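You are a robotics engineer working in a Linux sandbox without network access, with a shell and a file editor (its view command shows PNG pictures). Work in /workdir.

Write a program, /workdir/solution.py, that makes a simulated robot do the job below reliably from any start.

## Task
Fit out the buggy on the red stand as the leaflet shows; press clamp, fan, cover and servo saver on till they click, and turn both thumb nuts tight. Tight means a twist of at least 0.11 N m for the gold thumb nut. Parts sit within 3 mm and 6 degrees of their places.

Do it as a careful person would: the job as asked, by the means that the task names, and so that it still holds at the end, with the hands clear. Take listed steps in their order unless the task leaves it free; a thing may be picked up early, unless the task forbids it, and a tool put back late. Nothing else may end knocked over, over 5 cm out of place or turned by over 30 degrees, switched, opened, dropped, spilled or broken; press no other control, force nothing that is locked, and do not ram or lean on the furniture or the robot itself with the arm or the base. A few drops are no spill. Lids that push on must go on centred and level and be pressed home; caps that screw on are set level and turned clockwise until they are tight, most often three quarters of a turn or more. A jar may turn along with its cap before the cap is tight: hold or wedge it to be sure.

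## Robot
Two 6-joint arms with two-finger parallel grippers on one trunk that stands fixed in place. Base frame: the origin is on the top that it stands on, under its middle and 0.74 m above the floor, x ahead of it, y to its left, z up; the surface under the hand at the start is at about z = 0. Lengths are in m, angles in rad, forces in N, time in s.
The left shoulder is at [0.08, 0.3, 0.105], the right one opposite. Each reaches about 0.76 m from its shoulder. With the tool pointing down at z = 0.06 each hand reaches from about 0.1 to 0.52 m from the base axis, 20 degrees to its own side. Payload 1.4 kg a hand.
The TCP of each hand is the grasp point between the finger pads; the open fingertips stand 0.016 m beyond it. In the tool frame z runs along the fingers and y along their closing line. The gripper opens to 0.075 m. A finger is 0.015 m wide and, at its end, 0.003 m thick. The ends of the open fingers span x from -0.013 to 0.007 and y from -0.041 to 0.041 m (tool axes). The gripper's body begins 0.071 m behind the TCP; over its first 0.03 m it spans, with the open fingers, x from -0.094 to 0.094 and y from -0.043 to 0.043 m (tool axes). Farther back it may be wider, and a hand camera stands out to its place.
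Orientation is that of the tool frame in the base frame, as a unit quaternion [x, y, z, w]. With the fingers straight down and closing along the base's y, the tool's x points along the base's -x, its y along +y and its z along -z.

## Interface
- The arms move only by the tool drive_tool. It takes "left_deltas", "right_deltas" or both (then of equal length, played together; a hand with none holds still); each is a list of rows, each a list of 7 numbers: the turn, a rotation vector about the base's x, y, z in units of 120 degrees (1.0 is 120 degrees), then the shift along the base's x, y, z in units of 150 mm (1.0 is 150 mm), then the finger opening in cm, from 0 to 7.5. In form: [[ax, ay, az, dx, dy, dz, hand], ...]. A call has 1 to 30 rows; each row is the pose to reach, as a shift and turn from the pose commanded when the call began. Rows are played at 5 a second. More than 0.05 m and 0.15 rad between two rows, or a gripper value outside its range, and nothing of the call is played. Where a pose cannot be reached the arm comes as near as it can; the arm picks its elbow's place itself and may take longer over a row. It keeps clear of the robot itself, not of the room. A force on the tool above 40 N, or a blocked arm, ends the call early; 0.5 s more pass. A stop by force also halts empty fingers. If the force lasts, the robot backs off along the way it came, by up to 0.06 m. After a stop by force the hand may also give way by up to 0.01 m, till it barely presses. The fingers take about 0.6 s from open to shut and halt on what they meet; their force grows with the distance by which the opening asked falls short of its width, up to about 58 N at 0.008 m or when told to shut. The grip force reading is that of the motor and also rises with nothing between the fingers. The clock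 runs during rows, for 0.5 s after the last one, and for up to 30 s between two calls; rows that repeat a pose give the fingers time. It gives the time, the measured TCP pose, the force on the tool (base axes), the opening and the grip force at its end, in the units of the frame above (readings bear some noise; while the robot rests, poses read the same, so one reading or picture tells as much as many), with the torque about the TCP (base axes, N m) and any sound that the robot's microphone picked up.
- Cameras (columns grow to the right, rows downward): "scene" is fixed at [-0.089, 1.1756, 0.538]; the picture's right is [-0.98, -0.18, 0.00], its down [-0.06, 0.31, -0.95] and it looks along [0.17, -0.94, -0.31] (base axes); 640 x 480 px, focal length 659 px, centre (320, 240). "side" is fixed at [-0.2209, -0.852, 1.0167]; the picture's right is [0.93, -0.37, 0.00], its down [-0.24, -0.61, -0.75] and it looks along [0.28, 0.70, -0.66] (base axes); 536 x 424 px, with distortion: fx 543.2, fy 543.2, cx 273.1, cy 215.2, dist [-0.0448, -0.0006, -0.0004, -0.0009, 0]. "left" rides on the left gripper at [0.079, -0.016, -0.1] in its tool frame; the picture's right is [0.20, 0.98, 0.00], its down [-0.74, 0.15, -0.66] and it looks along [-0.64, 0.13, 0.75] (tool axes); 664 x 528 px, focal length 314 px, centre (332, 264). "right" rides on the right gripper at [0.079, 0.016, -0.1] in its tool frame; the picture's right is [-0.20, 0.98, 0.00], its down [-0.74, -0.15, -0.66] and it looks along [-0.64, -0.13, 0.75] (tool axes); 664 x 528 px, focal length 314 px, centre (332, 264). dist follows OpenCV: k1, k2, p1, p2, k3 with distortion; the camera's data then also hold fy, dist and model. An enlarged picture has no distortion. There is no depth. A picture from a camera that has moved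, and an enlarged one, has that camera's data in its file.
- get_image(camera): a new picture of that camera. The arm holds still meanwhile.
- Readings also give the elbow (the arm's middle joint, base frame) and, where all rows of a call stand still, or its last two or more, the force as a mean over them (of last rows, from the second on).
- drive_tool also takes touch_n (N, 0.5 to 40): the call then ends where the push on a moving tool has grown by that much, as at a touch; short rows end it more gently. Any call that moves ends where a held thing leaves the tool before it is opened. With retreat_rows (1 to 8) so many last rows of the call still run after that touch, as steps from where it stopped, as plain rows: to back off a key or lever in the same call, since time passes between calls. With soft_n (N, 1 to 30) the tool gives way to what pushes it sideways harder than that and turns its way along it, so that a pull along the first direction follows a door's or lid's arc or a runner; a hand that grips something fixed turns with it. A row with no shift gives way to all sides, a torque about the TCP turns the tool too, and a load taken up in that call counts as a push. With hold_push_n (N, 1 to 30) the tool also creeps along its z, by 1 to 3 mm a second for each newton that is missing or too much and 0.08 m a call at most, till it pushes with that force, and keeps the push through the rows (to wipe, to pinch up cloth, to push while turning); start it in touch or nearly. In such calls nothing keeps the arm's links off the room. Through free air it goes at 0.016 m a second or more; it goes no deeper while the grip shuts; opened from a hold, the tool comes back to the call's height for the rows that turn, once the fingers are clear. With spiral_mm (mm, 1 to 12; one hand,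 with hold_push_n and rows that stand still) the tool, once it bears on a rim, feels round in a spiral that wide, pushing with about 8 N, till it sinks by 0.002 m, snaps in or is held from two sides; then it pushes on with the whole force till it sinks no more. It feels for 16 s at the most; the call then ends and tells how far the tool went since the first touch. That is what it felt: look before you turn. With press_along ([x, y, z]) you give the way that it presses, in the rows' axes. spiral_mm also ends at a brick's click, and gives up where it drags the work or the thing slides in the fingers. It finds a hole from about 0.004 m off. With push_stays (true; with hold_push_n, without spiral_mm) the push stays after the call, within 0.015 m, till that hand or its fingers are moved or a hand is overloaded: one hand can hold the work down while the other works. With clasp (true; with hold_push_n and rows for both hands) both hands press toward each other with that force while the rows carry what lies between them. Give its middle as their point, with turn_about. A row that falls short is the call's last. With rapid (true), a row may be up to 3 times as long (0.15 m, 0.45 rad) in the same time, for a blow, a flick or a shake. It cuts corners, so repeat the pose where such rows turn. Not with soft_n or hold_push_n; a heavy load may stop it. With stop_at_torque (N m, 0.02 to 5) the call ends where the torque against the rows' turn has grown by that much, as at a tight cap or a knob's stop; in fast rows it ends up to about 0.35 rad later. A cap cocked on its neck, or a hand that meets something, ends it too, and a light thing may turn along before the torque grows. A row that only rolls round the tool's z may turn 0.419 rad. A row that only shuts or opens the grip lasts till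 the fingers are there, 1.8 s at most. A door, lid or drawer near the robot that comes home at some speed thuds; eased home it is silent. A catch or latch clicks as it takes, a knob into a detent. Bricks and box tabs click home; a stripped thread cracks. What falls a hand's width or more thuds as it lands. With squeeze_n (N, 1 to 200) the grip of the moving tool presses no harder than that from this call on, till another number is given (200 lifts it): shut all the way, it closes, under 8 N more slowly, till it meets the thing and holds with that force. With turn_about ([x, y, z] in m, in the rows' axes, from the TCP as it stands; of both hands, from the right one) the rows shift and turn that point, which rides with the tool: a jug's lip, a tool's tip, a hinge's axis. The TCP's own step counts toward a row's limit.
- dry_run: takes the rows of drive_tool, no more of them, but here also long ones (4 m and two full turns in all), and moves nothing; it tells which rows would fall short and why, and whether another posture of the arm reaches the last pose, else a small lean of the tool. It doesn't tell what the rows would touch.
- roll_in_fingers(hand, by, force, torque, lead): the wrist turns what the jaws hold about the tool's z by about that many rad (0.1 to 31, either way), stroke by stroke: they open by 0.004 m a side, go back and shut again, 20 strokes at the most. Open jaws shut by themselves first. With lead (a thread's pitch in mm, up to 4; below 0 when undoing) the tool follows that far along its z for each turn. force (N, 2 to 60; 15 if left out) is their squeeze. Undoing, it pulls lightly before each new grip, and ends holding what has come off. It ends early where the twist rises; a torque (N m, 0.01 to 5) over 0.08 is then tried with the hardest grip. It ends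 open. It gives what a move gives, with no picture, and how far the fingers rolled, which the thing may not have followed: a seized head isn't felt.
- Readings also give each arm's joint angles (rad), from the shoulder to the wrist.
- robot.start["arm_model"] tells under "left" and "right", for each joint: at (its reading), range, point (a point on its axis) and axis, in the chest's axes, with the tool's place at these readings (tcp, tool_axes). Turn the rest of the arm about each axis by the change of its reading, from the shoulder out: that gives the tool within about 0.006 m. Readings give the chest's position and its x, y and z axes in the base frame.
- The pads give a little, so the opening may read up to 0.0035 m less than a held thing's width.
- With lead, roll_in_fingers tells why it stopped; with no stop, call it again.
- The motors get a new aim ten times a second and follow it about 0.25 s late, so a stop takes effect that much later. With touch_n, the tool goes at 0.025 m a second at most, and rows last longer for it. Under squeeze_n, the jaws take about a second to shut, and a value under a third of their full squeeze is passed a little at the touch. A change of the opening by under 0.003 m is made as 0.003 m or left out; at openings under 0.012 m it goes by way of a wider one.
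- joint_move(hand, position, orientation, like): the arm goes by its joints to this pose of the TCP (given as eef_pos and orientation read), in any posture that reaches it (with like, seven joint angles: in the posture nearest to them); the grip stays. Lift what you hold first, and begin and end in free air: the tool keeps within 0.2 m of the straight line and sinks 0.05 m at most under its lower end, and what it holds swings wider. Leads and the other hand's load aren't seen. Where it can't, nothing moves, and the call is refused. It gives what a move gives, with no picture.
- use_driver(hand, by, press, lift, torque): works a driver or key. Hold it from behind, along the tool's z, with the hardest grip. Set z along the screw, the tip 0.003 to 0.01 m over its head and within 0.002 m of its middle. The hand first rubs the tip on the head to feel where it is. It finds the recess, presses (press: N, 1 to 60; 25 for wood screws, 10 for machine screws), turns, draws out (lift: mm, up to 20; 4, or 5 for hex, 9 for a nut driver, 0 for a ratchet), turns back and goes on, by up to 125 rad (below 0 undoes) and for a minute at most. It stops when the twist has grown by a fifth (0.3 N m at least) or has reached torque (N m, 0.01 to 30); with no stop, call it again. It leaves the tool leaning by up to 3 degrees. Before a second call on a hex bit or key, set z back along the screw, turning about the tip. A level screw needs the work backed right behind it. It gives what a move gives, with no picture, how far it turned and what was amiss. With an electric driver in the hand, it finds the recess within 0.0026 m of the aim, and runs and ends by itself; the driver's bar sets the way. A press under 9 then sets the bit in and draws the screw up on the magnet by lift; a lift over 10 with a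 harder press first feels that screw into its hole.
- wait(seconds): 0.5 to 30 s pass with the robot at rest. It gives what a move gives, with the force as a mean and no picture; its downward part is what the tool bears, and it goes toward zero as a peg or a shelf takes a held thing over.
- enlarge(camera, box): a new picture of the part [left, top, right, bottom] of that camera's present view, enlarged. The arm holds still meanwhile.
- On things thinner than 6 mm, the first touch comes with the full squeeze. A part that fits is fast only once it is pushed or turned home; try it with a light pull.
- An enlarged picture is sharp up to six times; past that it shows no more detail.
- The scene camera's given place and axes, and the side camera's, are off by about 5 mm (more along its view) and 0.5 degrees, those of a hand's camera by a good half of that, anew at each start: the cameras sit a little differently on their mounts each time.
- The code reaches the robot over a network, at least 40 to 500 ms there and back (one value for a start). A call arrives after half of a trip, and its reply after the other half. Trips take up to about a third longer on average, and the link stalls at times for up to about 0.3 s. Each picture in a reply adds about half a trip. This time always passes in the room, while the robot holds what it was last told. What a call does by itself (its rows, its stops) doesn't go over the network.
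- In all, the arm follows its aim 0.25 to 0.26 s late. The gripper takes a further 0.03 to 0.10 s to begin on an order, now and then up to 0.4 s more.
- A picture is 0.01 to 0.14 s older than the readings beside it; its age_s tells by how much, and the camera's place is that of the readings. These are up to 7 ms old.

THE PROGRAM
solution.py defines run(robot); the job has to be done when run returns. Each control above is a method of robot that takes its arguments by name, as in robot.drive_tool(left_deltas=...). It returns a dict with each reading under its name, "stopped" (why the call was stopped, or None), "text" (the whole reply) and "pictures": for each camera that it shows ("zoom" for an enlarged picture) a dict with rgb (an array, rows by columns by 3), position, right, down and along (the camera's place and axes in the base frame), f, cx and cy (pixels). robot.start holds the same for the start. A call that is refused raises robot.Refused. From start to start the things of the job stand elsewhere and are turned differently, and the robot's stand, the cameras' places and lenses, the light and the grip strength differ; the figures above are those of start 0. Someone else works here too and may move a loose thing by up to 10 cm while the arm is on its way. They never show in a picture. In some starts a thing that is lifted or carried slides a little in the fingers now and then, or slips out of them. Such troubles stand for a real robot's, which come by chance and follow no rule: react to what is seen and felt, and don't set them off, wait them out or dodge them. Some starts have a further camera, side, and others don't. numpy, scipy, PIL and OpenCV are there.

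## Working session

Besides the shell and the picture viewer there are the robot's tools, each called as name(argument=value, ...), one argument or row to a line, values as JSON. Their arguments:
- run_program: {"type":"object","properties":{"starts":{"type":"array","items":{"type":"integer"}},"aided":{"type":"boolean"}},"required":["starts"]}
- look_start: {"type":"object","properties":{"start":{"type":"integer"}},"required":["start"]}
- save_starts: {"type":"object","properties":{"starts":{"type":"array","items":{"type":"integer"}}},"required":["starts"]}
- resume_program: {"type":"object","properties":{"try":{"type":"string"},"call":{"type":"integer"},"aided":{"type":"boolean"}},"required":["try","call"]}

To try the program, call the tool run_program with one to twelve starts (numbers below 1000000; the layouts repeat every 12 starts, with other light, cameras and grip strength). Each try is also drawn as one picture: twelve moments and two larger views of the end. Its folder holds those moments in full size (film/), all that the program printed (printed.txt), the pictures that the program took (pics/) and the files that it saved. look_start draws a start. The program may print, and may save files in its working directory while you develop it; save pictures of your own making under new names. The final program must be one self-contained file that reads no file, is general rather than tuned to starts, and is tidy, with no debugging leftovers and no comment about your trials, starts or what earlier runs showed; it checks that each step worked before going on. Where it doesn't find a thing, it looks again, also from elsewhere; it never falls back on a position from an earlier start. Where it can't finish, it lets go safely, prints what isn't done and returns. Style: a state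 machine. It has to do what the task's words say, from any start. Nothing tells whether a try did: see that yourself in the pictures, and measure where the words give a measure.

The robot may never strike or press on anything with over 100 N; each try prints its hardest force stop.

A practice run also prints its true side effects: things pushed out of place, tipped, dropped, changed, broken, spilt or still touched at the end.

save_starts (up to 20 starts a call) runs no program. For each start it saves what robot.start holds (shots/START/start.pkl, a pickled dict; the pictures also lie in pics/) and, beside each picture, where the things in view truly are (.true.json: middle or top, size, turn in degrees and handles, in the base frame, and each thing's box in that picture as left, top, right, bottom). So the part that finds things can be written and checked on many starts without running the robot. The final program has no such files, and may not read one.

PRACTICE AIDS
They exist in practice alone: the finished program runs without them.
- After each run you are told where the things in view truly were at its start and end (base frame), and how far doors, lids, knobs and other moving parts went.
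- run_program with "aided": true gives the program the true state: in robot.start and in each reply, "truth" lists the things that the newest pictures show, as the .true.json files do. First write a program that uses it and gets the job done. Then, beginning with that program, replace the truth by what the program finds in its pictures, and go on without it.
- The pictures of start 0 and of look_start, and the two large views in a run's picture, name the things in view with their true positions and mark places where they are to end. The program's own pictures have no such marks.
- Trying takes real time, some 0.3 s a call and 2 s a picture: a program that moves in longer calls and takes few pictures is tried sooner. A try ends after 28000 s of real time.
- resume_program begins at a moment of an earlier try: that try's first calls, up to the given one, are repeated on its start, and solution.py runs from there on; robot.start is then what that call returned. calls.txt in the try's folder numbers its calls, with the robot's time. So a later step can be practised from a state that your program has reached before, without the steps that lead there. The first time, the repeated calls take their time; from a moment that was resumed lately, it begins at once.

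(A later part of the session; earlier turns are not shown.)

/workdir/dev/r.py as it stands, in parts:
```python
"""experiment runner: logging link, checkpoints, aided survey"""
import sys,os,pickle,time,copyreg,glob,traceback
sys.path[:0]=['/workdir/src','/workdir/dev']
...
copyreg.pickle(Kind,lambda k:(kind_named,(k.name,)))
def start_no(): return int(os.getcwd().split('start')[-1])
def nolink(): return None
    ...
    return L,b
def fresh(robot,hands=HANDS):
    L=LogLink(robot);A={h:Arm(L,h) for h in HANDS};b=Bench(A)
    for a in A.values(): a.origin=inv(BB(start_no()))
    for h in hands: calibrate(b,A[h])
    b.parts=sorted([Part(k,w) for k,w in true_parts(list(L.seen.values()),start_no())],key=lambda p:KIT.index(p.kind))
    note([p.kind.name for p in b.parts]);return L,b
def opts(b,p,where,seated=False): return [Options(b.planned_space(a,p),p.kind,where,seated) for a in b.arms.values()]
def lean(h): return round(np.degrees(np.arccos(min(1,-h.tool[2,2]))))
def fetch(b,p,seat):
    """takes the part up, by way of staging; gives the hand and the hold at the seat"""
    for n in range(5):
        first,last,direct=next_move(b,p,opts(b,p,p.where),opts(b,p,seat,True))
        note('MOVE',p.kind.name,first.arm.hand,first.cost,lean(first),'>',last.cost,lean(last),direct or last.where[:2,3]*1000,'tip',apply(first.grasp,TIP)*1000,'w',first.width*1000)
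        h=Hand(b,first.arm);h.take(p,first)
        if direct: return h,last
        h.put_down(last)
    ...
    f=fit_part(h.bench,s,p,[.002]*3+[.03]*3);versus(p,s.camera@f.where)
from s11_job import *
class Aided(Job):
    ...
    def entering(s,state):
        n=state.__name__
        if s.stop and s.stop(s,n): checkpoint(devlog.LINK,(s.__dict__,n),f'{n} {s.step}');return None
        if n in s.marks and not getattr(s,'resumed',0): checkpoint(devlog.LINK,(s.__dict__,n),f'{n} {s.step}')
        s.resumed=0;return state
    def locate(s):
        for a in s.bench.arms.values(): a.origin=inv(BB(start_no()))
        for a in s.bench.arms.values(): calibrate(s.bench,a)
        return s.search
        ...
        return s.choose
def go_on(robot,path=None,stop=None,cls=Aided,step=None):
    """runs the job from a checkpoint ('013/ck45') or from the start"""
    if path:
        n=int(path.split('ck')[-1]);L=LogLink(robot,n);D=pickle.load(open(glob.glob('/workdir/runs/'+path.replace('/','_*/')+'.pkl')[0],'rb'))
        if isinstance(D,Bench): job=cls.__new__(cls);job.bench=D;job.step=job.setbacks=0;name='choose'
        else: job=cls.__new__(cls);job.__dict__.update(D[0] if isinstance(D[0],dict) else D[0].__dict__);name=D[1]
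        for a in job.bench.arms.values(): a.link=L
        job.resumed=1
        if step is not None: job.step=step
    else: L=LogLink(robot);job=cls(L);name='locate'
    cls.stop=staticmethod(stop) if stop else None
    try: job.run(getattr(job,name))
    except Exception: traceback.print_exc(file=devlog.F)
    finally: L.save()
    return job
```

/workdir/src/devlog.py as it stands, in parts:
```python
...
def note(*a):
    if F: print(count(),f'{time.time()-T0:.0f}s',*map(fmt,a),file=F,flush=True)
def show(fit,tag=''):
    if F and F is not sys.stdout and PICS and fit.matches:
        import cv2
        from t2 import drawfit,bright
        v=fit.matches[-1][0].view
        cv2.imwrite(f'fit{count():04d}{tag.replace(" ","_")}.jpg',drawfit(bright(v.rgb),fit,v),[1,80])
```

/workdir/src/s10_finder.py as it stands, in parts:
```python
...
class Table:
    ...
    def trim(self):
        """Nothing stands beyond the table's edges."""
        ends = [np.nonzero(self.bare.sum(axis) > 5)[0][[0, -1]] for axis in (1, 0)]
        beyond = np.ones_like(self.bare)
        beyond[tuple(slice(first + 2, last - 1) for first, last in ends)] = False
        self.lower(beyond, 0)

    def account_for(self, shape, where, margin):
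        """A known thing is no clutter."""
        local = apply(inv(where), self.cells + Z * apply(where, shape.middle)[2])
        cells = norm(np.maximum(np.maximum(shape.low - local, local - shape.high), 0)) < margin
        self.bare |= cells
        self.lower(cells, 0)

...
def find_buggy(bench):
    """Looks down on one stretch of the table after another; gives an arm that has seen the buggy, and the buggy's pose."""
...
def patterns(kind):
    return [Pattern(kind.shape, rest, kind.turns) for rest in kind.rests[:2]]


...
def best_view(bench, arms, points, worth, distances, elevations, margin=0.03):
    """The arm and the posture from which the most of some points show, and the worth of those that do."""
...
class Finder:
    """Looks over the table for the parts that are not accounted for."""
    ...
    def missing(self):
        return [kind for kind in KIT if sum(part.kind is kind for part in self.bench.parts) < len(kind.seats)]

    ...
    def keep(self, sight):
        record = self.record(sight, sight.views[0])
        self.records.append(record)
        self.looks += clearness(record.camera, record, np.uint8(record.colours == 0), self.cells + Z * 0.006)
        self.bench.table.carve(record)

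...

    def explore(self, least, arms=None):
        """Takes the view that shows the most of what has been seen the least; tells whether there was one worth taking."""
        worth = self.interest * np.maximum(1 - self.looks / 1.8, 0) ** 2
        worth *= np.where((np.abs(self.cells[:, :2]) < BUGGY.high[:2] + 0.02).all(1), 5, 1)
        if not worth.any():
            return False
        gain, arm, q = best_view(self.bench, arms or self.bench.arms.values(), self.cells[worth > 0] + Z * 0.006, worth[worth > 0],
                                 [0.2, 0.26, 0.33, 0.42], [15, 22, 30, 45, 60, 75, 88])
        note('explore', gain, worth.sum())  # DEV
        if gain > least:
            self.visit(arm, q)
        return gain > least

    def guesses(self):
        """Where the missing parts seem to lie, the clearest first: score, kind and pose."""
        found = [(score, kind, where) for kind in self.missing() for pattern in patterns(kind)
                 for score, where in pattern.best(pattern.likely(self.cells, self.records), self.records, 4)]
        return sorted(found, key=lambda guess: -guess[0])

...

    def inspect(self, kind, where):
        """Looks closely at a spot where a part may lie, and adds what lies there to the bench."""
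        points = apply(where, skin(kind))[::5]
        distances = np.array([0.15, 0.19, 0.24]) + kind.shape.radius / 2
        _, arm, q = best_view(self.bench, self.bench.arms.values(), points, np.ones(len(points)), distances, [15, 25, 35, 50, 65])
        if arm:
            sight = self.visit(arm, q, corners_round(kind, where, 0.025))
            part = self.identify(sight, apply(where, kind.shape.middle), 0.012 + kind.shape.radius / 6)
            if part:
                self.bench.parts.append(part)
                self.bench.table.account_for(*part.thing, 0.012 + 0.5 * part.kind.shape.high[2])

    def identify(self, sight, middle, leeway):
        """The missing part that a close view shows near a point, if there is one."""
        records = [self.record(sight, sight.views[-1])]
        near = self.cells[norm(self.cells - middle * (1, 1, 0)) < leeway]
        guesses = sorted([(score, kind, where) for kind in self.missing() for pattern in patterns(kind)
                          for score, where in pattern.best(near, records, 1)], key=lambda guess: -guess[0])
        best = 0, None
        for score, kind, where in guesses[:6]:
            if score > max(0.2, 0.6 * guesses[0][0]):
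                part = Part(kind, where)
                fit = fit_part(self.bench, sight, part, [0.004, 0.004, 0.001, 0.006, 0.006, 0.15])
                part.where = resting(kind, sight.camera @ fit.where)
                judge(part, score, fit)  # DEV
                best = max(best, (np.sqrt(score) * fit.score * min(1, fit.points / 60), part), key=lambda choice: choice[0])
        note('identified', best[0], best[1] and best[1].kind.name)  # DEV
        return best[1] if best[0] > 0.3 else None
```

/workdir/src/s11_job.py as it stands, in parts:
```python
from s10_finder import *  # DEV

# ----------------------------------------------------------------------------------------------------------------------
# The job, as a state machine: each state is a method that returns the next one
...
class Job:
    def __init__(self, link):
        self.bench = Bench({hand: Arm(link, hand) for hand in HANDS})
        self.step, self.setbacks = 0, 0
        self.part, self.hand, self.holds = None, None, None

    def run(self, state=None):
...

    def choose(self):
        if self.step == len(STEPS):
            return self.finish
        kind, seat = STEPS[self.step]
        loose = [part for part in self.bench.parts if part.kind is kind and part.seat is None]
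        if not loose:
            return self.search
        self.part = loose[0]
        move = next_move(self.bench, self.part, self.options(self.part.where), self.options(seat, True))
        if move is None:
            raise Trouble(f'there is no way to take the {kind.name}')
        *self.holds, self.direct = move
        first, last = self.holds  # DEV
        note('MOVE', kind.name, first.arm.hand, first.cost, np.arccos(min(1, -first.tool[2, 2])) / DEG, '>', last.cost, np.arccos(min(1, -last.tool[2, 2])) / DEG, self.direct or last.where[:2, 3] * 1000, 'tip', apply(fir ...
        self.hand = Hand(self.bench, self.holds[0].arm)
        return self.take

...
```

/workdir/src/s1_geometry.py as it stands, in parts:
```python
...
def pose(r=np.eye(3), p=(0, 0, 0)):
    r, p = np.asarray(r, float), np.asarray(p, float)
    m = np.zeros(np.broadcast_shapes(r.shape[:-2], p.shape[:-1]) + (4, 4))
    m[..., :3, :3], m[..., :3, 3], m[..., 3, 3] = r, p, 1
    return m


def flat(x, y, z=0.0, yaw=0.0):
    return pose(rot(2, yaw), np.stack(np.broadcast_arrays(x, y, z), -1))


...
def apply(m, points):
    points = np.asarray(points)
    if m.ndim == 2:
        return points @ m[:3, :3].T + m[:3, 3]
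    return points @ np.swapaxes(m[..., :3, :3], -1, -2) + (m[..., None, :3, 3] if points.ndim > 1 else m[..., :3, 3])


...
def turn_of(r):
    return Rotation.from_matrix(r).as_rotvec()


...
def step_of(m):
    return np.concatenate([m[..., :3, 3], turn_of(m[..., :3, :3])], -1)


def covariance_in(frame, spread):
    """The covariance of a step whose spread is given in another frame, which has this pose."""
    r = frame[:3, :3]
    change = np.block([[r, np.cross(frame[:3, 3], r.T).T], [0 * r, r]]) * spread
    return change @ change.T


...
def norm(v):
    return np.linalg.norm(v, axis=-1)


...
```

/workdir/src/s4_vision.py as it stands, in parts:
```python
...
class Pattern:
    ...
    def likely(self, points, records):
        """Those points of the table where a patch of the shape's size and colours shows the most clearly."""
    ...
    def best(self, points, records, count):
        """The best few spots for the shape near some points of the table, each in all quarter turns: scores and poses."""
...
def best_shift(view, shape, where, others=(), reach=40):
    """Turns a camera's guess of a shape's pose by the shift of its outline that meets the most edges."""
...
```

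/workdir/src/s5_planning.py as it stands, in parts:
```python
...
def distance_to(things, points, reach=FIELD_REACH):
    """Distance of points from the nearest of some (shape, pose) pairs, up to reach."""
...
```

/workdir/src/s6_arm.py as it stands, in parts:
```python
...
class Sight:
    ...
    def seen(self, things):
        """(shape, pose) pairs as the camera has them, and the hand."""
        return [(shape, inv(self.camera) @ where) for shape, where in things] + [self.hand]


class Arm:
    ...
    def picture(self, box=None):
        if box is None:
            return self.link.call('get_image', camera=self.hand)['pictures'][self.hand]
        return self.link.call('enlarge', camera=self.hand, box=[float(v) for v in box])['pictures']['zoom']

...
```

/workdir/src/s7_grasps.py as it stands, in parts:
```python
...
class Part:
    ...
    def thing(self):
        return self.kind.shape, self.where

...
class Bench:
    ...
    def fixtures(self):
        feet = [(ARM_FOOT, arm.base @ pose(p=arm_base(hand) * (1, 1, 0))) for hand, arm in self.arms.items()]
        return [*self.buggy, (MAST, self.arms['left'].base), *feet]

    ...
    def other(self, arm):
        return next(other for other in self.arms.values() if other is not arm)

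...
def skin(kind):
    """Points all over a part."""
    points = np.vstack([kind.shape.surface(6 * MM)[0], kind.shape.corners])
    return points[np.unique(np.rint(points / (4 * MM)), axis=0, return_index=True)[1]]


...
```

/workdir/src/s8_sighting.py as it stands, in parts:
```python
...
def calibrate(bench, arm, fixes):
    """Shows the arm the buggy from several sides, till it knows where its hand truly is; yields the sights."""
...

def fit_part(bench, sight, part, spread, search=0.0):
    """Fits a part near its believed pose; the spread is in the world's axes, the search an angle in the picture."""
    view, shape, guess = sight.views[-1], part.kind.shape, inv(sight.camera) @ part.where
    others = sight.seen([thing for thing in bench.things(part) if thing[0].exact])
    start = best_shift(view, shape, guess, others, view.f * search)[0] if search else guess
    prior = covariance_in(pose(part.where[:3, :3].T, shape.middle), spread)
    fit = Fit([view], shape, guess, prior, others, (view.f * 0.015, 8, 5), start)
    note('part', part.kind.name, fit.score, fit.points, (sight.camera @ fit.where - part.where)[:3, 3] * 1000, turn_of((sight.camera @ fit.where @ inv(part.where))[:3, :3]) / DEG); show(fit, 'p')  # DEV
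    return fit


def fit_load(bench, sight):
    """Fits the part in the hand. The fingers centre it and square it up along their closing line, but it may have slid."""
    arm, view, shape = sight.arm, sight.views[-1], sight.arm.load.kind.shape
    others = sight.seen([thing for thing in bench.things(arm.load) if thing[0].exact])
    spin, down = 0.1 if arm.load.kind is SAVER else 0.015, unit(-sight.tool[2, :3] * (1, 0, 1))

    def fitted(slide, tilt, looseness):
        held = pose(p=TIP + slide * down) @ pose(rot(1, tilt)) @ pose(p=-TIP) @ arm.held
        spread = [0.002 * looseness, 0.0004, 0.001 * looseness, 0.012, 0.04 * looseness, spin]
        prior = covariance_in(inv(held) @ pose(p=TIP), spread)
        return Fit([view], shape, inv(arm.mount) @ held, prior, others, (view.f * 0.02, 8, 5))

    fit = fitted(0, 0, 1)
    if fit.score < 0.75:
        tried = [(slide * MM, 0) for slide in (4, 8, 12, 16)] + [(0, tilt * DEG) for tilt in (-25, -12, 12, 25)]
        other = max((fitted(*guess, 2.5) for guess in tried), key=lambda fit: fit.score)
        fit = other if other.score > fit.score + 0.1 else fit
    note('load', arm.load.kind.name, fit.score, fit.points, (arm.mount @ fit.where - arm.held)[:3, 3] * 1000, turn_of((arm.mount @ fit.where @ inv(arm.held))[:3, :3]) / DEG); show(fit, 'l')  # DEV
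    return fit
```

```bash
cd /workdir; df -h . | tail -1; python - <<'E'
import re
p='src/s8_sighting.py';s=open(p).read()
a=s.index("def fit_part");b=s.index("def fit_load")
s=s[:a]+'''def fit_part(bench, sight, part, spread, search=0.0):
    """Fits a part near its believed pose; the spread is in the world's axes, the search an angle in the picture."""
    view, shape, guess = sight.views[-1], part.kind.shape, inv(sight.camera) @ part.where
    others = sight.seen([thing for thing in bench.things(part) if thing[0].exact])
    middle, fits = pose(part.where[:3, :3].T, shape.middle), []
    for yaw in (0, -6, 6, -12, 12) if search and part.kind is not NUT else (0,):
        start = guess @ middle @ flat(0, 0, 0, yaw * DEG) @ inv(middle)
        start = best_shift(view, shape, start, others, view.f * search)[0] if search else start
        fits.append(Fit([view], shape, guess, covariance_in(middle, spread), others, (view.f * 0.015, 8, 5), start))
        if fits[-1].score > 0.8:
            break
    fit = max(fits, key=lambda fit: fit.score)
    note('part', part.kind.name, fit.score, fit.points, (sight.camera @ fit.where - part.where)[:3, 3] * 1000, turn_of((sight.camera @ fit.where @ inv(part.where))[:3, :3]) / DEG); show(fit, 'p')  # DEV
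    return fit


'''+s[b:]
open(p,'w').write(s)

p='src/s10_finder.py';s=open(p).read()
s=s.replace('''    def explore(self, least, arms=None):
        """Takes the view that shows the most of what has been seen the least; tells whether there was one worth taking."""
        worth = self.interest * np.maximum(1 - self.looks / 1.8, 0) ** 2
''','''    def explore(self, least, enough=1.8):
        """Takes the view that shows the most of what has been seen the least; tells whether there was one worth taking."""
        worth = self.interest * np.maximum(1 - self.looks / enough, 0) ** 2
''').replace("best_view(self.bench, arms or self.bench.arms.values(), self.cells[worth > 0]","best_view(self.bench, self.bench.arms.values(), self.cells[worth > 0]")
a=s.index("    def guesses(self)");b=s.index("    def inspect(self")
s=s[:a]+'''    def has_room(self, kind, where):
        """Whether a part could lie there, for all that is known."""
        things = self.bench.fixtures() + [part.thing for part in self.bench.parts]
        return distance_to(things, apply(where, skin(kind)[::3])).min() > -0.004

    def guesses(self):
        """Where the missing parts seem to lie, the clearest first: score, kind and pose."""
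        found = [(score, kind, where) for kind in self.missing() for pattern in patterns(kind)
                 for score, where in pattern.best(pattern.likely(self.cells, self.records), self.records, 5)]
        return sorted(found, key=lambda guess: -guess[0])

    def follow_up(self, least, tries):
        """Has a close look at each guess that is clear enough, unless that spot has had its tries."""
        before = list(self.inspected)
        for score, kind, where in self.guesses():
            middle = apply(where, kind.shape.middle)
            had, fresh = [sum(norm(middle - spot) < 0.015 for spot in spots) for spots in (before, self.inspected[len(before):])]
            if score > least and kind in self.missing() and had < tries and not fresh and self.has_room(kind, where):
                self.inspected.append(middle)
                note('guess', kind.name, score, middle[:2] * 1000)  # DEV
                self.inspect(kind, where)

'''+s[b:]
s=s.replace('''            if score > max(0.2, 0.6 * guesses[0][0]):
                part = Part(kind, where)
                fit = fit_part(self.bench, sight, part, [0.004, 0.004, 0.001, 0.006, 0.006, 0.15])
''','''            if score > max(0.2, 0.7 * guesses[0][0]) and self.has_room(kind, where):
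                part = Part(kind, where)
                fit = fit_part(self.bench, sight, part, [0.004, 0.004, 0.001, 0.006, 0.006, 0.15], 0.015)
''')
open(p,'w').write(s)

p='src/s11_job.py';s=open(p).read()
s=s.replace('''        self.part, self.hand, self.holds = None, None, None
''','''        self.finder, self.rounds = None, 0
        self.part, self.hand, self.holds = None, None, None
''')
s=s.replace('''    def choose(self):''','''    # Getting to know the bench

    def locate(self):
        """Finds the buggy, and by it where each hand truly is."""
        bench = self.bench
        bench.table = Table(np.eye(4))
        first, buggy = find_buggy(bench)
        for arm in bench.arms.values():
            arm.origin = inv(buggy)
        bench.table, bench.buggy = Table(inv(buggy)), [(BUGGY, np.eye(4))]
        sights = list(calibrate(bench, first, 5))
        bench.other(first).origin, bench.table = first.base, Table(first.base)
        note('base off', step_of(devlog.LINK.chassis @ first.base) * 1000)  # DEV
        self.finder = Finder(bench)
        for sight in itertools.chain(sights, calibrate(bench, bench.other(first), 5)):
            self.finder.keep(sight)
        bench.table.account_for(BUGGY, np.eye(4), 0.02)
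        return self.survey

    def survey(self):
        """Looks all over the table."""
        for _ in range(16):
            if not self.finder.explore(60):
                break
        self.bench.table.trim()
        return self.search

    def search(self):
        """Follows up what the pictures suggest, and takes more of them while parts are missing."""
        self.finder.follow_up(max(0.4 - 0.05 * self.rounds, 0.15), 1 + self.rounds // 2)
        note('missing', [kind.name for kind in self.finder.missing()])  # DEV
        if not self.finder.missing():
            self.rounds = 0
            return self.choose
        self.rounds += 1
        if self.rounds > 10:
            return self.give_up
        for _ in range(3):
            self.finder.explore(0, 1 + 0.8 * self.rounds)
        return self.search

    # Fitting the parts

    def choose(self):''')
s=s.replace("from s10_finder import *  # DEV\n","from s10_finder import *  # DEV\nimport devlog  # DEV\n")
open(p,'w').write(s)

p='dev/r.py';s=open(p).read()
a=s.index("def fresh(");b=s.index("def opts(")
s=s[:a]+s[b:]
a=s.index("def fetch(");b=s.index("from s11_job")
s=s[:a]+s[b:]
a=s.index("    def locate(s)");b=s.index("def go_on")
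s=s[:a]+s[b:]
s=s.replace("def start_no()","""def rebuild(c,d):
    o=c.__new__(c);o.__dict__.update(d);return o
copyreg.pickle(Table,lambda t:(rebuild,(Table,{k:v for k,v in vars(t).items() if k!='clutter'})))
def unzipped(d):
    d=dict(d);d['colours']=np.frombuffer(zlib.decompress(d['colours']),np.int32).reshape(d['size'][::-1]);return rebuild(Record,d)
copyreg.pickle(Record,lambda r:(unzipped,({**vars(r),'colours':zlib.compress(r.colours.tobytes(),1)},)))
copyreg.pickle(type(BUGGY),lambda x:(the_buggy,()))
def the_buggy(): return BUGGY
def start_no()""").replace("import sys,os,","import zlib,sys,os,")
s=s.replace("""        if s.stop and s.stop(s,n):""","""        if n=='give_up' or s.stop and s.stop(s,n):""")
open(p,'w').write(s)
E
cat > solution.py <<'E'
import sys; sys.path.insert(0,'/workdir/dev')
from r import *
def run(robot):
    go_on(robot,stop=lambda j,n:n=='choose')
E
cat dev/dry.py; python dev/dry.py 12 2>&1 | tail -5; cat /tmp/*start12*/out.txt 2>/dev/null | tail -5
```

```text
/dev/vda        252G  3.1G   79G   4% /
"""runs solution.py against a start's saved readings till its first call, to catch slips of the pen"""
import sys,os,pickle
i=sys.argv[1];os.makedirs(f'/tmp/dry_start{i}',exist_ok=True);os.chdir(f'/tmp/dry_start{i}')
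class R:
    Refused=KeyError;start=pickle.load(open(f'/workdir/shots/{int(i)%12}/start.pkl','rb'))
    def __getattr__(s,n): print('first call:',n);sys.stdout.flush();os._exit(0)
g={};exec(open('/workdir/solution.py').read(),g);g['run'](R());print(open('out.txt').read() if os.path.exists('out.txt') else '')
first call: drive_tool
```

run_program(
  starts=[24,37,26,27,28,29,30,31,32,33,34,35],
  aided=true,
)

```text
start 24: the program ran to its end; ended at 562 s after 165 calls; force stops 0; side effects: none; picture: runs/034_start24/film.png
truly, at the start (base frame, m): silver buggy motor middle [0.443, -0.128, 0.018], turned 143.0 degrees; orange speed controller middle [0.433, 0.221, 0.012], turned -56.0 degrees; purple receiver middle [0.275, 0.191, 0.008], turned -146.0 degrees; red banded servo middle [0.018, 0.131, 0.021], turned -117.0 degrees; long stick pack middle [0.136, -0.084, 0.012], turned 150.0 degrees; blue battery strap middle [0.185, -0.185, 0.007], turned -3.0 degrees; red finned motor clamp middle [0.384, -0.251, 0.013], turned -30.0 degrees; black cooling fan middle [0.326, 0.214, 0.006], turned 95.0 degrees; clear receiver cover middle [0.184, 0.25, 0.01], turned 82.0 degrees; white servo saver middle [0.357, 0.263, 0.006], turned -55.0 degrees; gold thumb nut middle [0.3, 0.297, 0.006], turned 148.0 degrees; club address label middle [0.45, -0.358, 0.075], turned -90.0 degrees; label feeder middle [0.476, -0.358, 0.038], turned -90.0 degrees; front right buggy wheel middle [0.357, 0.175, 0.062], turned to -0.0 degrees (shut 0.0, open 360.0); boxed shocks middle [0.292, -0.32, 0.011], turned -90.0 degrees; boxed bearings middle [0.342, -0.398, 0.012], turned -90.0 degrees
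truly, at the end (base frame, m): silver buggy motor middle [0.443, -0.128, 0.018], turned 143.0 degrees; orange speed controller middle [0.433, 0.221, 0.012], turned -56.0 degrees; purple receiver middle [0.275, 0.191, 0.008], turned -146.0 degrees; red banded servo middle [0.018, 0.131, 0.021], turned -117.0 degrees; long stick pack middle [0.136, -0.084, 0.012], turned 150.0 degrees; blue battery strap middle [0.185, -0.185, 0.007], turned -3.0 degrees; red finned motor clamp middle [0.384, -0.251, 0.013], turned -30.0 degrees; black cooling fan middle [0.326, 0.214, 0.006], turned 95.0 degrees; clear receiver cover middle [0.184, 0.25, 0.01], turned 82.0 degrees; white servo saver middle [0.357, 0.263, 0.006], turned -55.0 degrees; gold thumb nut middle [0.363, 0.295, 0.006], turned 150.0 degrees; front left buggy wheel middle [0.183, 0.175, 0.062], turned to -0.0 degrees (shut 0.0, open 360.0); front right buggy wheel middle [0.357, 0.175, 0.062], turned to -0.0 degrees (shut 0.0, open 360.0); buggy chassis middle [0.27, 0.054, 0.076], turned -90.0 degrees; brown spares carton left bottom flap middle [0.2, -0.535, 0.008], turned to 0.0 degrees (shut 90.0, open 0.0); brown spares carton left wall middle [0.282, -0.535, 0.008], turned to 2.0 degrees (shut 90.0, open 0.0)
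truly, parts that move: front right buggy wheel turns from 0 (shut) to 360 (open) degrees: -0 at the start, -0 to -0 on the way, -0 at the end; brown spares carton left bottom flap turns from 90 (shut) to 0 (open) degrees: 0 at the start, 0 to 0 on the way, 0 at the end; rear right buggy wheel turns from 0 (shut) to 360 (open) degrees: -0 at the start, -0 to -0 on the way, -0 at the end; rear left buggy wheel turns from 0 (shut) to 360 (open) degrees: -0 at the start, -0 to -0 on the way, -0 at the end; front left buggy wheel turns from 0 (shut) to 360 (open) degrees: -0 at the start, -0 to -0 on the way, -0 at the end; brown spares carton left wall turns from 90 (shut) to 0 (open) degrees: 2 at the start, 2 to 2 on the way, 2 at the end; brown spares carton front bottom flap turns from 90 (shut) to 0 (open) degrees: 0 at the start, 0 to 0 on the way, 0 at the end

start 37: the program ran to its end; ended at 400 s after 113 calls; force stops 0; side effects: none; picture: runs/034_start37/film.png
truly, at the start (base frame, m): silver buggy motor middle [0.455, 0.148, 0.018], turned -167.0 degrees; orange speed controller middle [0.244, 0.513, 0.012], turned -131.0 degrees; purple receiver middle [0.397, 0.503, 0.008], turned -142.0 degrees; red banded servo middle [0.103, 0.458, 0.021], turned 74.0 degrees; long stick pack middle [0.174, 0.192, 0.012], turned 21.0 degrees; blue battery strap middle [0.19, -0.003, 0.007], turned 2.0 degrees; red finned motor clamp middle [0.338, 0.099, 0.013], turned 31.0 degrees; black cooling fan middle [0.428, 0.413, 0.006], turned -154.0 degrees; clear receiver cover middle [0.351, 0.564, 0.01], turned -74.0 degrees; white servo saver middle [0.207, 0.367, 0.006], turned 165.0 degrees; gold thumb nut middle [0.128, 0.082,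 0.006], turned -42.0 degrees; gold thumb nut middle [0.178, 0.471, 0.006], turned 115.0 degrees; brown spares carton left top flap middle [0.414, -0.285, 0.008], turned to 0.0 degrees (shut 90.0, open 0.0); brown spares carton front top flap middle [0.418, -0.315, 0.002], turned to 0.0 degrees (shut 90.0, open 0.0); brown spares carton left wall middle [0.332, -0.285, 0.008], turned to 2.0 degrees (shut 90.0, open 0.0); boxed bearings middle [0.392, -0.148, 0.012], turned -90.0 degrees
truly, at the end (base frame, m): silver buggy motor middle [0.455, 0.148, 0.018], turned -167.0 degrees; orange speed controller middle [0.244, 0.513, 0.012], turned -131.0 degrees; purple receiver middle [0.397, 0.503, 0.008], turned -142.0 degrees; red banded servo middle [0.103, 0.458, 0.021], turned 74.0 degrees; long stick pack middle [0.174, 0.192, 0.012], turned 21.0 degrees; blue battery strap middle [0.19, -0.003, 0.007], turned 2.0 degrees; red finned motor clamp middle [0.338, 0.099, 0.013], turned 31.0 degrees; black cooling fan middle [0.428, 0.413, 0.006], turned -154.0 degrees; clear receiver cover middle [0.351, 0.564, 0.01], turned -74.0 degrees; white servo saver middle [0.207, 0.367, 0.006], turned 165.0 degrees; gold thumb nut middle [0.128, 0.082, 0.006], turned -42.0 degrees; gold thumb nut middle [0.178, 0.471, 0.006], turned 115.0 degrees; rear left buggy wheel middle [0.233, 0.165, 0.062], turned to -0.0 degrees (shut 0.0, open 360.0); buggy chassis middle [0.32, 0.304, 0.076], turned -90.0 degrees; rear right buggy wheel middle [0.407, 0.165, 0.062], turned to -0.0 degrees (shut 0.0, open 360.0); boxed motor middle [0.245, -0.07, 0.02], turned -90.0 degrees
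truly, parts that move: brown spares carton left top flap turns from 90 (shut) to 0 (open) degrees: 0 at the start, 0 to 0 on the way, 0 at the end; brown spares carton front top flap turns from 90 (shut) to 0 (open) degrees: 0 at the start, 0 to 0 on the way, 0 at the end; brown spares carton left wall turns from 90 (shut) to 0 (open) degrees: 2 at the start, 2 to 2 on the way, 2 at the end; front left buggy wheel turns from 0 (shut) to 360 (open) degrees: -0 at the start, -0 to -0 on the way, -0 at the end; front right buggy wheel turns from 0 (shut) to 360 (open) degrees: -0 at the start, -0 to -0 on the way, -0 at the end; brown spares carton back bottom flap turns from 90 (shut) to 0 (open) degrees: 0 at the start, 0 to 0 on the way, 0 at the end; rear left buggy wheel turns from 0 (shut) to 360 (open) degrees: -0 at the start, -0 to -0 on the way, -0 at the end; rear right buggy wheel turns from 0 (shut) to 360 (open) degrees: -0 at the start, -0 to -0 on the way, -0 at the end

start 26: the program did not end by itself; ended at 29 s after 10 calls; force stops 0; side effects: none; picture: runs/034_start26/film.png
truly, at the start (base frame, m): silver buggy motor middle [0.51, -0.198, 0.018], turned 6.0 degrees; orange speed controller middle [0.37, 0.212, 0.012], turned -88.0 degrees; purple receiver middle [0.411, 0.029, 0.008], turned -6.0 degrees; red banded servo middle [0.305, 0.271, 0.021], turned 104.0 degrees; long stick pack middle [0.249, -0.122, 0.012], turned 34.0 degrees; blue battery strap middle [0.235, -0.237, 0.007], turned -17.0 degrees; red finned motor clamp middle [0.372, -0.17, 0.013], turned 90.0 degrees; black cooling fan middle [0.296, 0.189, 0.006], turned 7.0 degrees; clear receiver cover middle [0.362, 0.132, 0.01], turned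 -166.0 degrees; white servo saver middle [0.12, -0.069, 0.006], turned -152.0 degrees; gold thumb nut middle [0.061, -0.07, 0.006], turned -77.0 degrees; gold thumb nut middle [0.044, 0.109, 0.006], turned 3.0 degrees; club address label middle [0.45, -0.358, 0.075], turned -90.0 degrees; label feeder middle [0.476, -0.358, 0.038], turned -90.0 degrees; front right buggy wheel middle [0.357, 0.175, 0.062], turned to -0.0 degrees (shut 0.0, open 360.0); boxed shocks middle [0.292, -0.32, 0.011], turned -90.0 degrees
truly, at the end (base frame, m): silver buggy motor middle [0.51, -0.198, 0.018], turned 6.0 degrees; orange speed controller middle [0.37, 0.212, 0.012], turned -88.0 degrees; purple receiver middle [0.411, 0.029, 0.008], turned -6.0 degrees; red banded servo middle [0.305, 0.271, 0.021], turned 104.0 degrees; long stick pack middle [0.249, -0.122, 0.012], turned 34.0 degrees; blue battery strap middle [0.235, -0.237, 0.007], turned -17.0 degrees; red finned motor clamp middle [0.372, -0.17, 0.013], turned 90.0 degrees; black cooling fan middle [0.296, 0.189, 0.006], turned 7.0 degrees; clear receiver cover middle [0.362, 0.132, 0.01], turned -166.0 degrees; white servo saver middle [0.12, -0.069, 0.006], turned -152.0 degrees; gold thumb nut middle [0.061, -0.07, 0.006], turned -77.0 degrees; gold thumb nut middle [0.044, 0.109, 0.006], turned 3.0 degrees; buggy chassis middle [0.27, 0.054, 0.076], turned -90.0 degrees; front left buggy wheel middle [0.183, 0.175, 0.062], turned to -0.0 degrees (shut 0.0, open 360.0); rear left buggy wheel middle [0.183, -0.085, 0.062], turned to -0.0 degrees (shut 0.0, open 360.0); front right buggy wheel middle [0.357, 0.175, 0.062], turned to -0.0 degrees (shut 0.0, open 360.0)
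truly, parts that move: front right buggy wheel turns from 0 (shut) to 360 (open) degrees: -0 at the start, -0 to -0 on the way, -0 at the end; front left buggy wheel turns from 0 (shut) to 360 (open) degrees: -0 at the start, -0 to -0 on the way, -0 at the end; rear right buggy wheel turns from 0 (shut) to 360 (open) degrees: -0 at the start, -0 to -0 on the way, -0 at the end; rear left buggy wheel turns from 0 (shut) to 360 (open) degrees: -0 at the start, -0 to -0 on the way, -0 at the end

start 27: the program did not end by itself; ended at 331 s after 101 calls; force stops 0; side effects: none; picture: runs/034_start27/film.png
truly, at the start (base frame, m): silver buggy motor middle [0.49, 0.076, 0.018], turned -179.0 degrees; orange speed controller middle [0.362, 0.163, 0.012], turned -133.0 degrees; purple receiver middle [0.412, 0.23, 0.008], turned -97.0 degrees; red banded servo middle [0.209, 0.221, 0.021], turned -179.0 degrees; long stick pack middle [0.348, -0.134, 0.012], turned 48.0 degrees; blue battery strap middle [0.199, -0.113, 0.007], turned 98.0 degrees; red finned motor clamp middle [0.606, -0.146, 0.013], turned 64.0 degrees; black cooling fan middle [0.482, 0.179, 0.006], turned -144.0 degrees; clear receiver cover middle [0.111, 0.157, 0.01], turned 55.0 degrees; white servo saver middle [0.146, 0.067, 0.006], turned 165.0 degrees; gold thumb nut middle [0.423, 0.015, 0.006], turned 0.0 degrees; gold thumb nut middle [0.463, -0.11, 0.006], turned -52.0 degrees; boxed shocks middle [0.342, -0.32, 0.011], turned -90.0 degrees; club address label middle [0.5, -0.358, 0.075], turned -90.0 degrees; front right buggy wheel middle [0.407, 0.175, 0.062], turned to -0.0 degrees (shut 0.0, open 360.0); boxed bearings middle [0.392, -0.398,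 0.012], turned -90.0 degrees
truly, at the end (base frame, m): silver buggy motor middle [0.49, 0.076, 0.018], turned -179.0 degrees; orange speed controller middle [0.362, 0.163, 0.012], turned -133.0 degrees; purple receiver middle [0.412, 0.23, 0.008], turned -97.0 degrees; red banded servo middle [0.209, 0.221, 0.021], turned -179.0 degrees; long stick pack middle [0.348, -0.134, 0.012], turned 48.0 degrees; blue battery strap middle [0.199, -0.113, 0.007], turned 98.0 degrees; red finned motor clamp middle [0.606, -0.146, 0.013], turned 64.0 degrees; black cooling fan middle [0.482, 0.179, 0.006], turned -144.0 degrees; clear receiver cover middle [0.111, 0.157, 0.01], turned 55.0 degrees; white servo saver middle [0.146, 0.067, 0.006], turned 165.0 degrees; gold thumb nut middle [0.423, 0.015, 0.006], turned 0.0 degrees; gold thumb nut middle [0.463, -0.11, 0.006], turned -52.0 degrees; front right buggy wheel middle [0.407, 0.175, 0.062], turned to -0.0 degrees (shut 0.0, open 360.0); front left buggy wheel middle [0.233, 0.175, 0.062], turned to -0.0 degrees (shut 0.0, open 360.0); buggy chassis middle [0.32, 0.054, 0.076], turned -90.0 degrees; buggy leaflet middle [0.648, 0.113, 0.133], turned -90.0 degrees
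truly, parts that move: front right buggy wheel turns from 0 (shut) to 360 (open) degrees: -0 at the start, -0 to -0 on the way, -0 at the end; front left buggy wheel turns from 0 (shut) to 360 (open) degrees: -0 at the start, -0 to -0 on the way, -0 at the end; rear right buggy wheel turns from 0 (shut) to 360 (open) degrees: -0 at the start, -0 to -0 on the way, -0 at the end; rear left buggy wheel turns from 0 (shut) to 360 (open) degrees: -0 at the start, -0 to -0 on the way, -0 at the end; brown spares carton left bottom flap turns from 90 (shut) to 0 (open) degrees: 0 at the start, 0 to 0 on the way, 0 at the end; brown spares carton front bottom flap turns from 90 (shut) to 0 (open) degrees: 0 at the start, 0 to 0 on the way, 0 at the end; brown spares carton left wall turns from 90 (shut) to 0 (open) degrees: 2 at the start, 2 to 2 on the way, 2 at the end

start 28: the program ran to its end; ended at 631 s after 168 calls; force stops 0; side effects: none; picture: runs/034_start28/film.png
truly, at the start (base frame, m): silver buggy motor middle [0.417, -0.024, 0.018], turned -165.0 degrees; orange speed controller middle [0.138, 0.213, 0.012], turned -74.0 degrees; purple receiver middle [0.193, 0.297, 0.008], turned 110.0 degrees; red banded servo middle [0.112, 0.112, 0.021], turned 19.0 degrees; long stick pack middle [0.219, -0.136, 0.012], turned -152.0 degrees; blue battery strap middle [0.308, -0.226, 0.007], turned 2.0 degrees; red finned motor clamp middle [0.377, -0.158, 0.013], turned -132.0 degrees; black cooling fan middle [0.424, 0.037, 0.006], turned 70.0 degrees; clear receiver cover middle [0.295, 0.213, 0.01], turned -12.0 degrees; white servo saver middle [0.342, 0.301, 0.006], turned 34.0 degrees; gold thumb nut middle [0.194, 0.167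, 0.006], turned -55.0 degrees; gold thumb nut middle [0.11, -0.102, 0.006], turned 74.0 degrees; club address label middle [0.45, -0.358, 0.075], turned -90.0 degrees; label feeder middle [0.476, -0.358, 0.038], turned -90.0 degrees; front right buggy wheel middle [0.357, 0.175, 0.062], turned to -0.0 degrees (shut 0.0, open 360.0); boxed shocks middle [0.292, -0.32, 0.011], turned -90.0 degrees
truly, at the end (base frame, m): silver buggy motor middle [0.417, -0.024, 0.018], turned -165.0 degrees; orange speed controller middle [0.138, 0.213, 0.012], turned -74.0 degrees; purple receiver middle [0.193, 0.297, 0.008], turned 110.0 degrees; red banded servo middle [0.112, 0.112, 0.021], turned 19.0 degrees; long stick pack middle [0.219, -0.136, 0.012], turned -152.0 degrees; blue battery strap middle [0.308, -0.226, 0.007], turned 2.0 degrees; red finned motor clamp middle [0.377, -0.158, 0.013], turned -132.0 degrees; black cooling fan middle [0.424, 0.037, 0.006], turned 70.0 degrees; clear receiver cover middle [0.295, 0.213, 0.01], turned -12.0 degrees; white servo saver middle [0.342, 0.301, 0.006], turned 34.0 degrees; gold thumb nut middle [0.194, 0.167, 0.006], turned -55.0 degrees; gold thumb nut middle [0.11, -0.102, 0.006], turned 74.0 degrees; rear right buggy wheel middle [0.357, -0.085, 0.062], turned to -0.0 degrees (shut 0.0, open 360.0); rear left buggy wheel middle [0.183, -0.085, 0.062], turned to -0.0 degrees (shut 0.0, open 360.0); club address label middle [0.45, -0.358, 0.075], turned -90.0 degrees; buggy chassis middle [0.27, 0.054, 0.076], turned -90.0 degrees
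truly, parts that move: front right buggy wheel turns from 0 (shut) to 360 (open) degrees: -0 at the start, -0 to -0 on the way, -0 at the end; front left buggy wheel turns from 0 (shut) to 360 (open) degrees: -0 at the start, -0 to -0 on the way, -0 at the end; rear right buggy wheel turns from 0 (shut) to 360 (open) degrees: -0 at the start, -0 to -0 on the way, -0 at the end; rear left buggy wheel turns from 0 (shut) to 360 (open) degrees: -0 at the start, -0 to -0 on the way, -0 at the end; brown spares carton left bottom flap turns from 90 (shut) to 0 (open) degrees: 0 at the start, 0 to 0 on the way, 0 at the end; brown spares carton left wall turns from 90 (shut) to 0 (open) degrees: 2 at the start, 2 to 2 on the way, 2 at the end; brown spares carton front bottom flap turns from 90 (shut) to 0 (open) degrees: 0 at the start, 0 to 0 on the way, 0 at the end

start 29: the program ran to its end; ended at 972 s after 298 calls; force stops 0; side effects: none; picture: runs/034_start29/film.png
truly, at the start (base frame, m): silver buggy motor middle [0.143, 0.093, 0.018], turned -133.0 degrees; orange speed controller middle [0.126, 0.421, 0.012], turned 117.0 degrees; purple receiver middle [0.438, 0.422, 0.008], turned 106.0 degrees; red banded servo middle [0.359, 0.453, 0.021], turned 141.0 degrees; long stick pack middle [0.368, 0.073, 0.012], turned -10.0 degrees; blue battery strap middle [0.327, -0.099, 0.007], turned 2.0 degrees; red finned motor clamp middle [0.405, -0.01, 0.013], turned 121.0 degrees; black cooling fan middle [0.138, 0.229, 0.006], turned 86.0 degrees; clear receiver cover middle [0.191, 0.328, 0.01], turned 161.0 degrees; white servo saver middle [0.375, 0.396, 0.006], turned 6.0 degrees; gold thumb nut middle [0.317, 0.323, 0.006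], turned -103.0 degrees; gold thumb nut middle [0.419, 0.306, 0.006], turned 128.0 degrees; front right buggy wheel middle [0.407, 0.325, 0.062], turned to -0.2 degrees (shut 0.0, open 360.0); boxed bearings middle [0.392, -0.248, 0.012], turned -90.0 degrees; buggy chassis middle [0.32, 0.204, 0.076], turned -90.0 degrees; club address label middle [0.5, -0.208, 0.075], turned -90.0 degrees
truly, at the end (base frame, m): silver buggy motor middle [0.143, 0.093, 0.018], turned -133.0 degrees; orange speed controller middle [0.126, 0.421, 0.012], turned 117.0 degrees; purple receiver middle [0.438, 0.422, 0.008], turned 106.0 degrees; red banded servo middle [0.359, 0.453, 0.021], turned 141.0 degrees; long stick pack middle [0.368, 0.073, 0.012], turned -10.0 degrees; blue battery strap middle [0.327, -0.099, 0.007], turned 2.0 degrees; red finned motor clamp middle [0.405, -0.01, 0.013], turned 121.0 degrees; black cooling fan middle [0.138, 0.229, 0.006], turned 86.0 degrees; clear receiver cover middle [0.191, 0.328, 0.01], turned 161.0 degrees; white servo saver middle [0.375, 0.396, 0.006], turned 6.0 degrees; gold thumb nut middle [0.317, 0.323, 0.006], turned -103.0 degrees; gold thumb nut middle [0.419, 0.306, 0.006], turned 128.0 degrees; rear right buggy wheel middle [0.407, 0.065, 0.062], turned to 0.0 degrees (shut 0.0, open 360.0); boxed shocks middle [0.342, -0.17, 0.011], turned -90.0 degrees; rear left buggy wheel middle [0.233, 0.065, 0.062], turned to 0.0 degrees (shut 0.0, open 360.0); boxed motor middle [0.245, -0.17, 0.02], turned -90.0 degrees
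truly, parts that move: front right buggy wheel turns from 0 (shut) to 360 (open) degrees: -0.2 at the start, -0.2 to -0.2 on the way, -0.2 at the end; front left buggy wheel turns from 0 (shut) to 360 (open) degrees: 0 at the start, 0 to 0 on the way, 0 at the end; rear right buggy wheel turns from 0 (shut) to 360 (open) degrees: 0 at the start, 0 to 0 on the way, 0 at the end; rear left buggy wheel turns from 0 (shut) to 360 (open) degrees: 0 at the start, 0 to 0 on the way, 0 at the end; brown spares carton back bottom flap turns from 90 (shut) to 0 (open) degrees: 0 at the start, 0 to 0 on the way, 0 at the end; brown spares carton back wall turns from 90 (shut) to 0 (open) degrees: 178 at the start, 178 to 178 on the way, 178 at the end; brown spares carton front bottom flap turns from 90 (shut) to 0 (open) degrees: 0 at the start, 0 to 0 on the way, 0 at the end

start 30: the program ran to its end; ended at 396 s after 121 calls; force stops 0; side effects: none; picture: runs/034_start30/film.png
truly, at the start (base frame, m): silver buggy motor middle [0.585, -0.146, 0.018], turned -88.0 degrees; orange speed controller middle [0.414, 0.293, 0.012], turned 170.0 degrees; purple receiver middle [0.306, 0.354, 0.008], turned 123.0 degrees; red banded servo middle [0.277, 0.3, 0.021], turned 110.0 degrees; long stick pack middle [0.208, -0.085, 0.012], turned -11.0 degrees; blue battery strap middle [0.243, -0.189, 0.007], turned 21.0 degrees; red finned motor clamp middle [0.444, 0.004, 0.013], turned 58.0 degrees; black cooling fan middle [0.427, 0.097, 0.006], turned 42.0 degrees; clear receiver cover middle [0.188, 0.258, 0.01], turned -89.0 degrees; white servo saver middle [0.186, 0.16, 0.006], turned 58.0 degrees; gold thumb nut middle [0.272, 0.201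, 0.006], turned 105.0 degrees; front right buggy wheel middle [0.407, 0.225, 0.062], turned to -0.0 degrees (shut 0.0, open 360.0); club address label middle [0.5, -0.308, 0.075], turned -90.0 degrees; boxed bearings middle [0.392, -0.348, 0.012], turned -90.0 degrees; boxed shocks middle [0.342, -0.27, 0.011], turned -90.0 degrees; boxed pinions middle [0.325, -0.348, 0.01], turned -90.0 degrees
truly, at the end (base frame, m): silver buggy motor middle [0.585, -0.146, 0.018], turned -88.0 degrees; orange speed controller middle [0.414, 0.293, 0.012], turned 170.0 degrees; purple receiver middle [0.306, 0.354, 0.008], turned 123.0 degrees; red banded servo middle [0.277, 0.3, 0.021], turned 110.0 degrees; long stick pack middle [0.208, -0.085, 0.012], turned -11.0 degrees; blue battery strap middle [0.243, -0.189, 0.007], turned 21.0 degrees; red finned motor clamp middle [0.444, 0.004, 0.013], turned 58.0 degrees; black cooling fan middle [0.427, 0.097, 0.006], turned 42.0 degrees; clear receiver cover middle [0.188, 0.258, 0.01], turned -89.0 degrees; white servo saver middle [0.186, 0.16, 0.006], turned 58.0 degrees; gold thumb nut middle [0.272, 0.201, 0.006], turned 105.0 degrees; front left buggy wheel middle [0.233, 0.225, 0.062], turned to -0.0 degrees (shut 0.0, open 360.0); front right buggy wheel middle [0.407, 0.225, 0.062], turned to -0.0 degrees (shut 0.0, open 360.0); buggy chassis middle [0.32, 0.104, 0.076], turned -90.0 degrees; brown spares carton left bottom flap middle [0.25, -0.485, 0.008], turned to 0.0 degrees (shut 90.0, open 0.0); brown spares carton left wall middle [0.332, -0.485, 0.008], turned to 2.0 degrees (shut 90.0, open 0.0)
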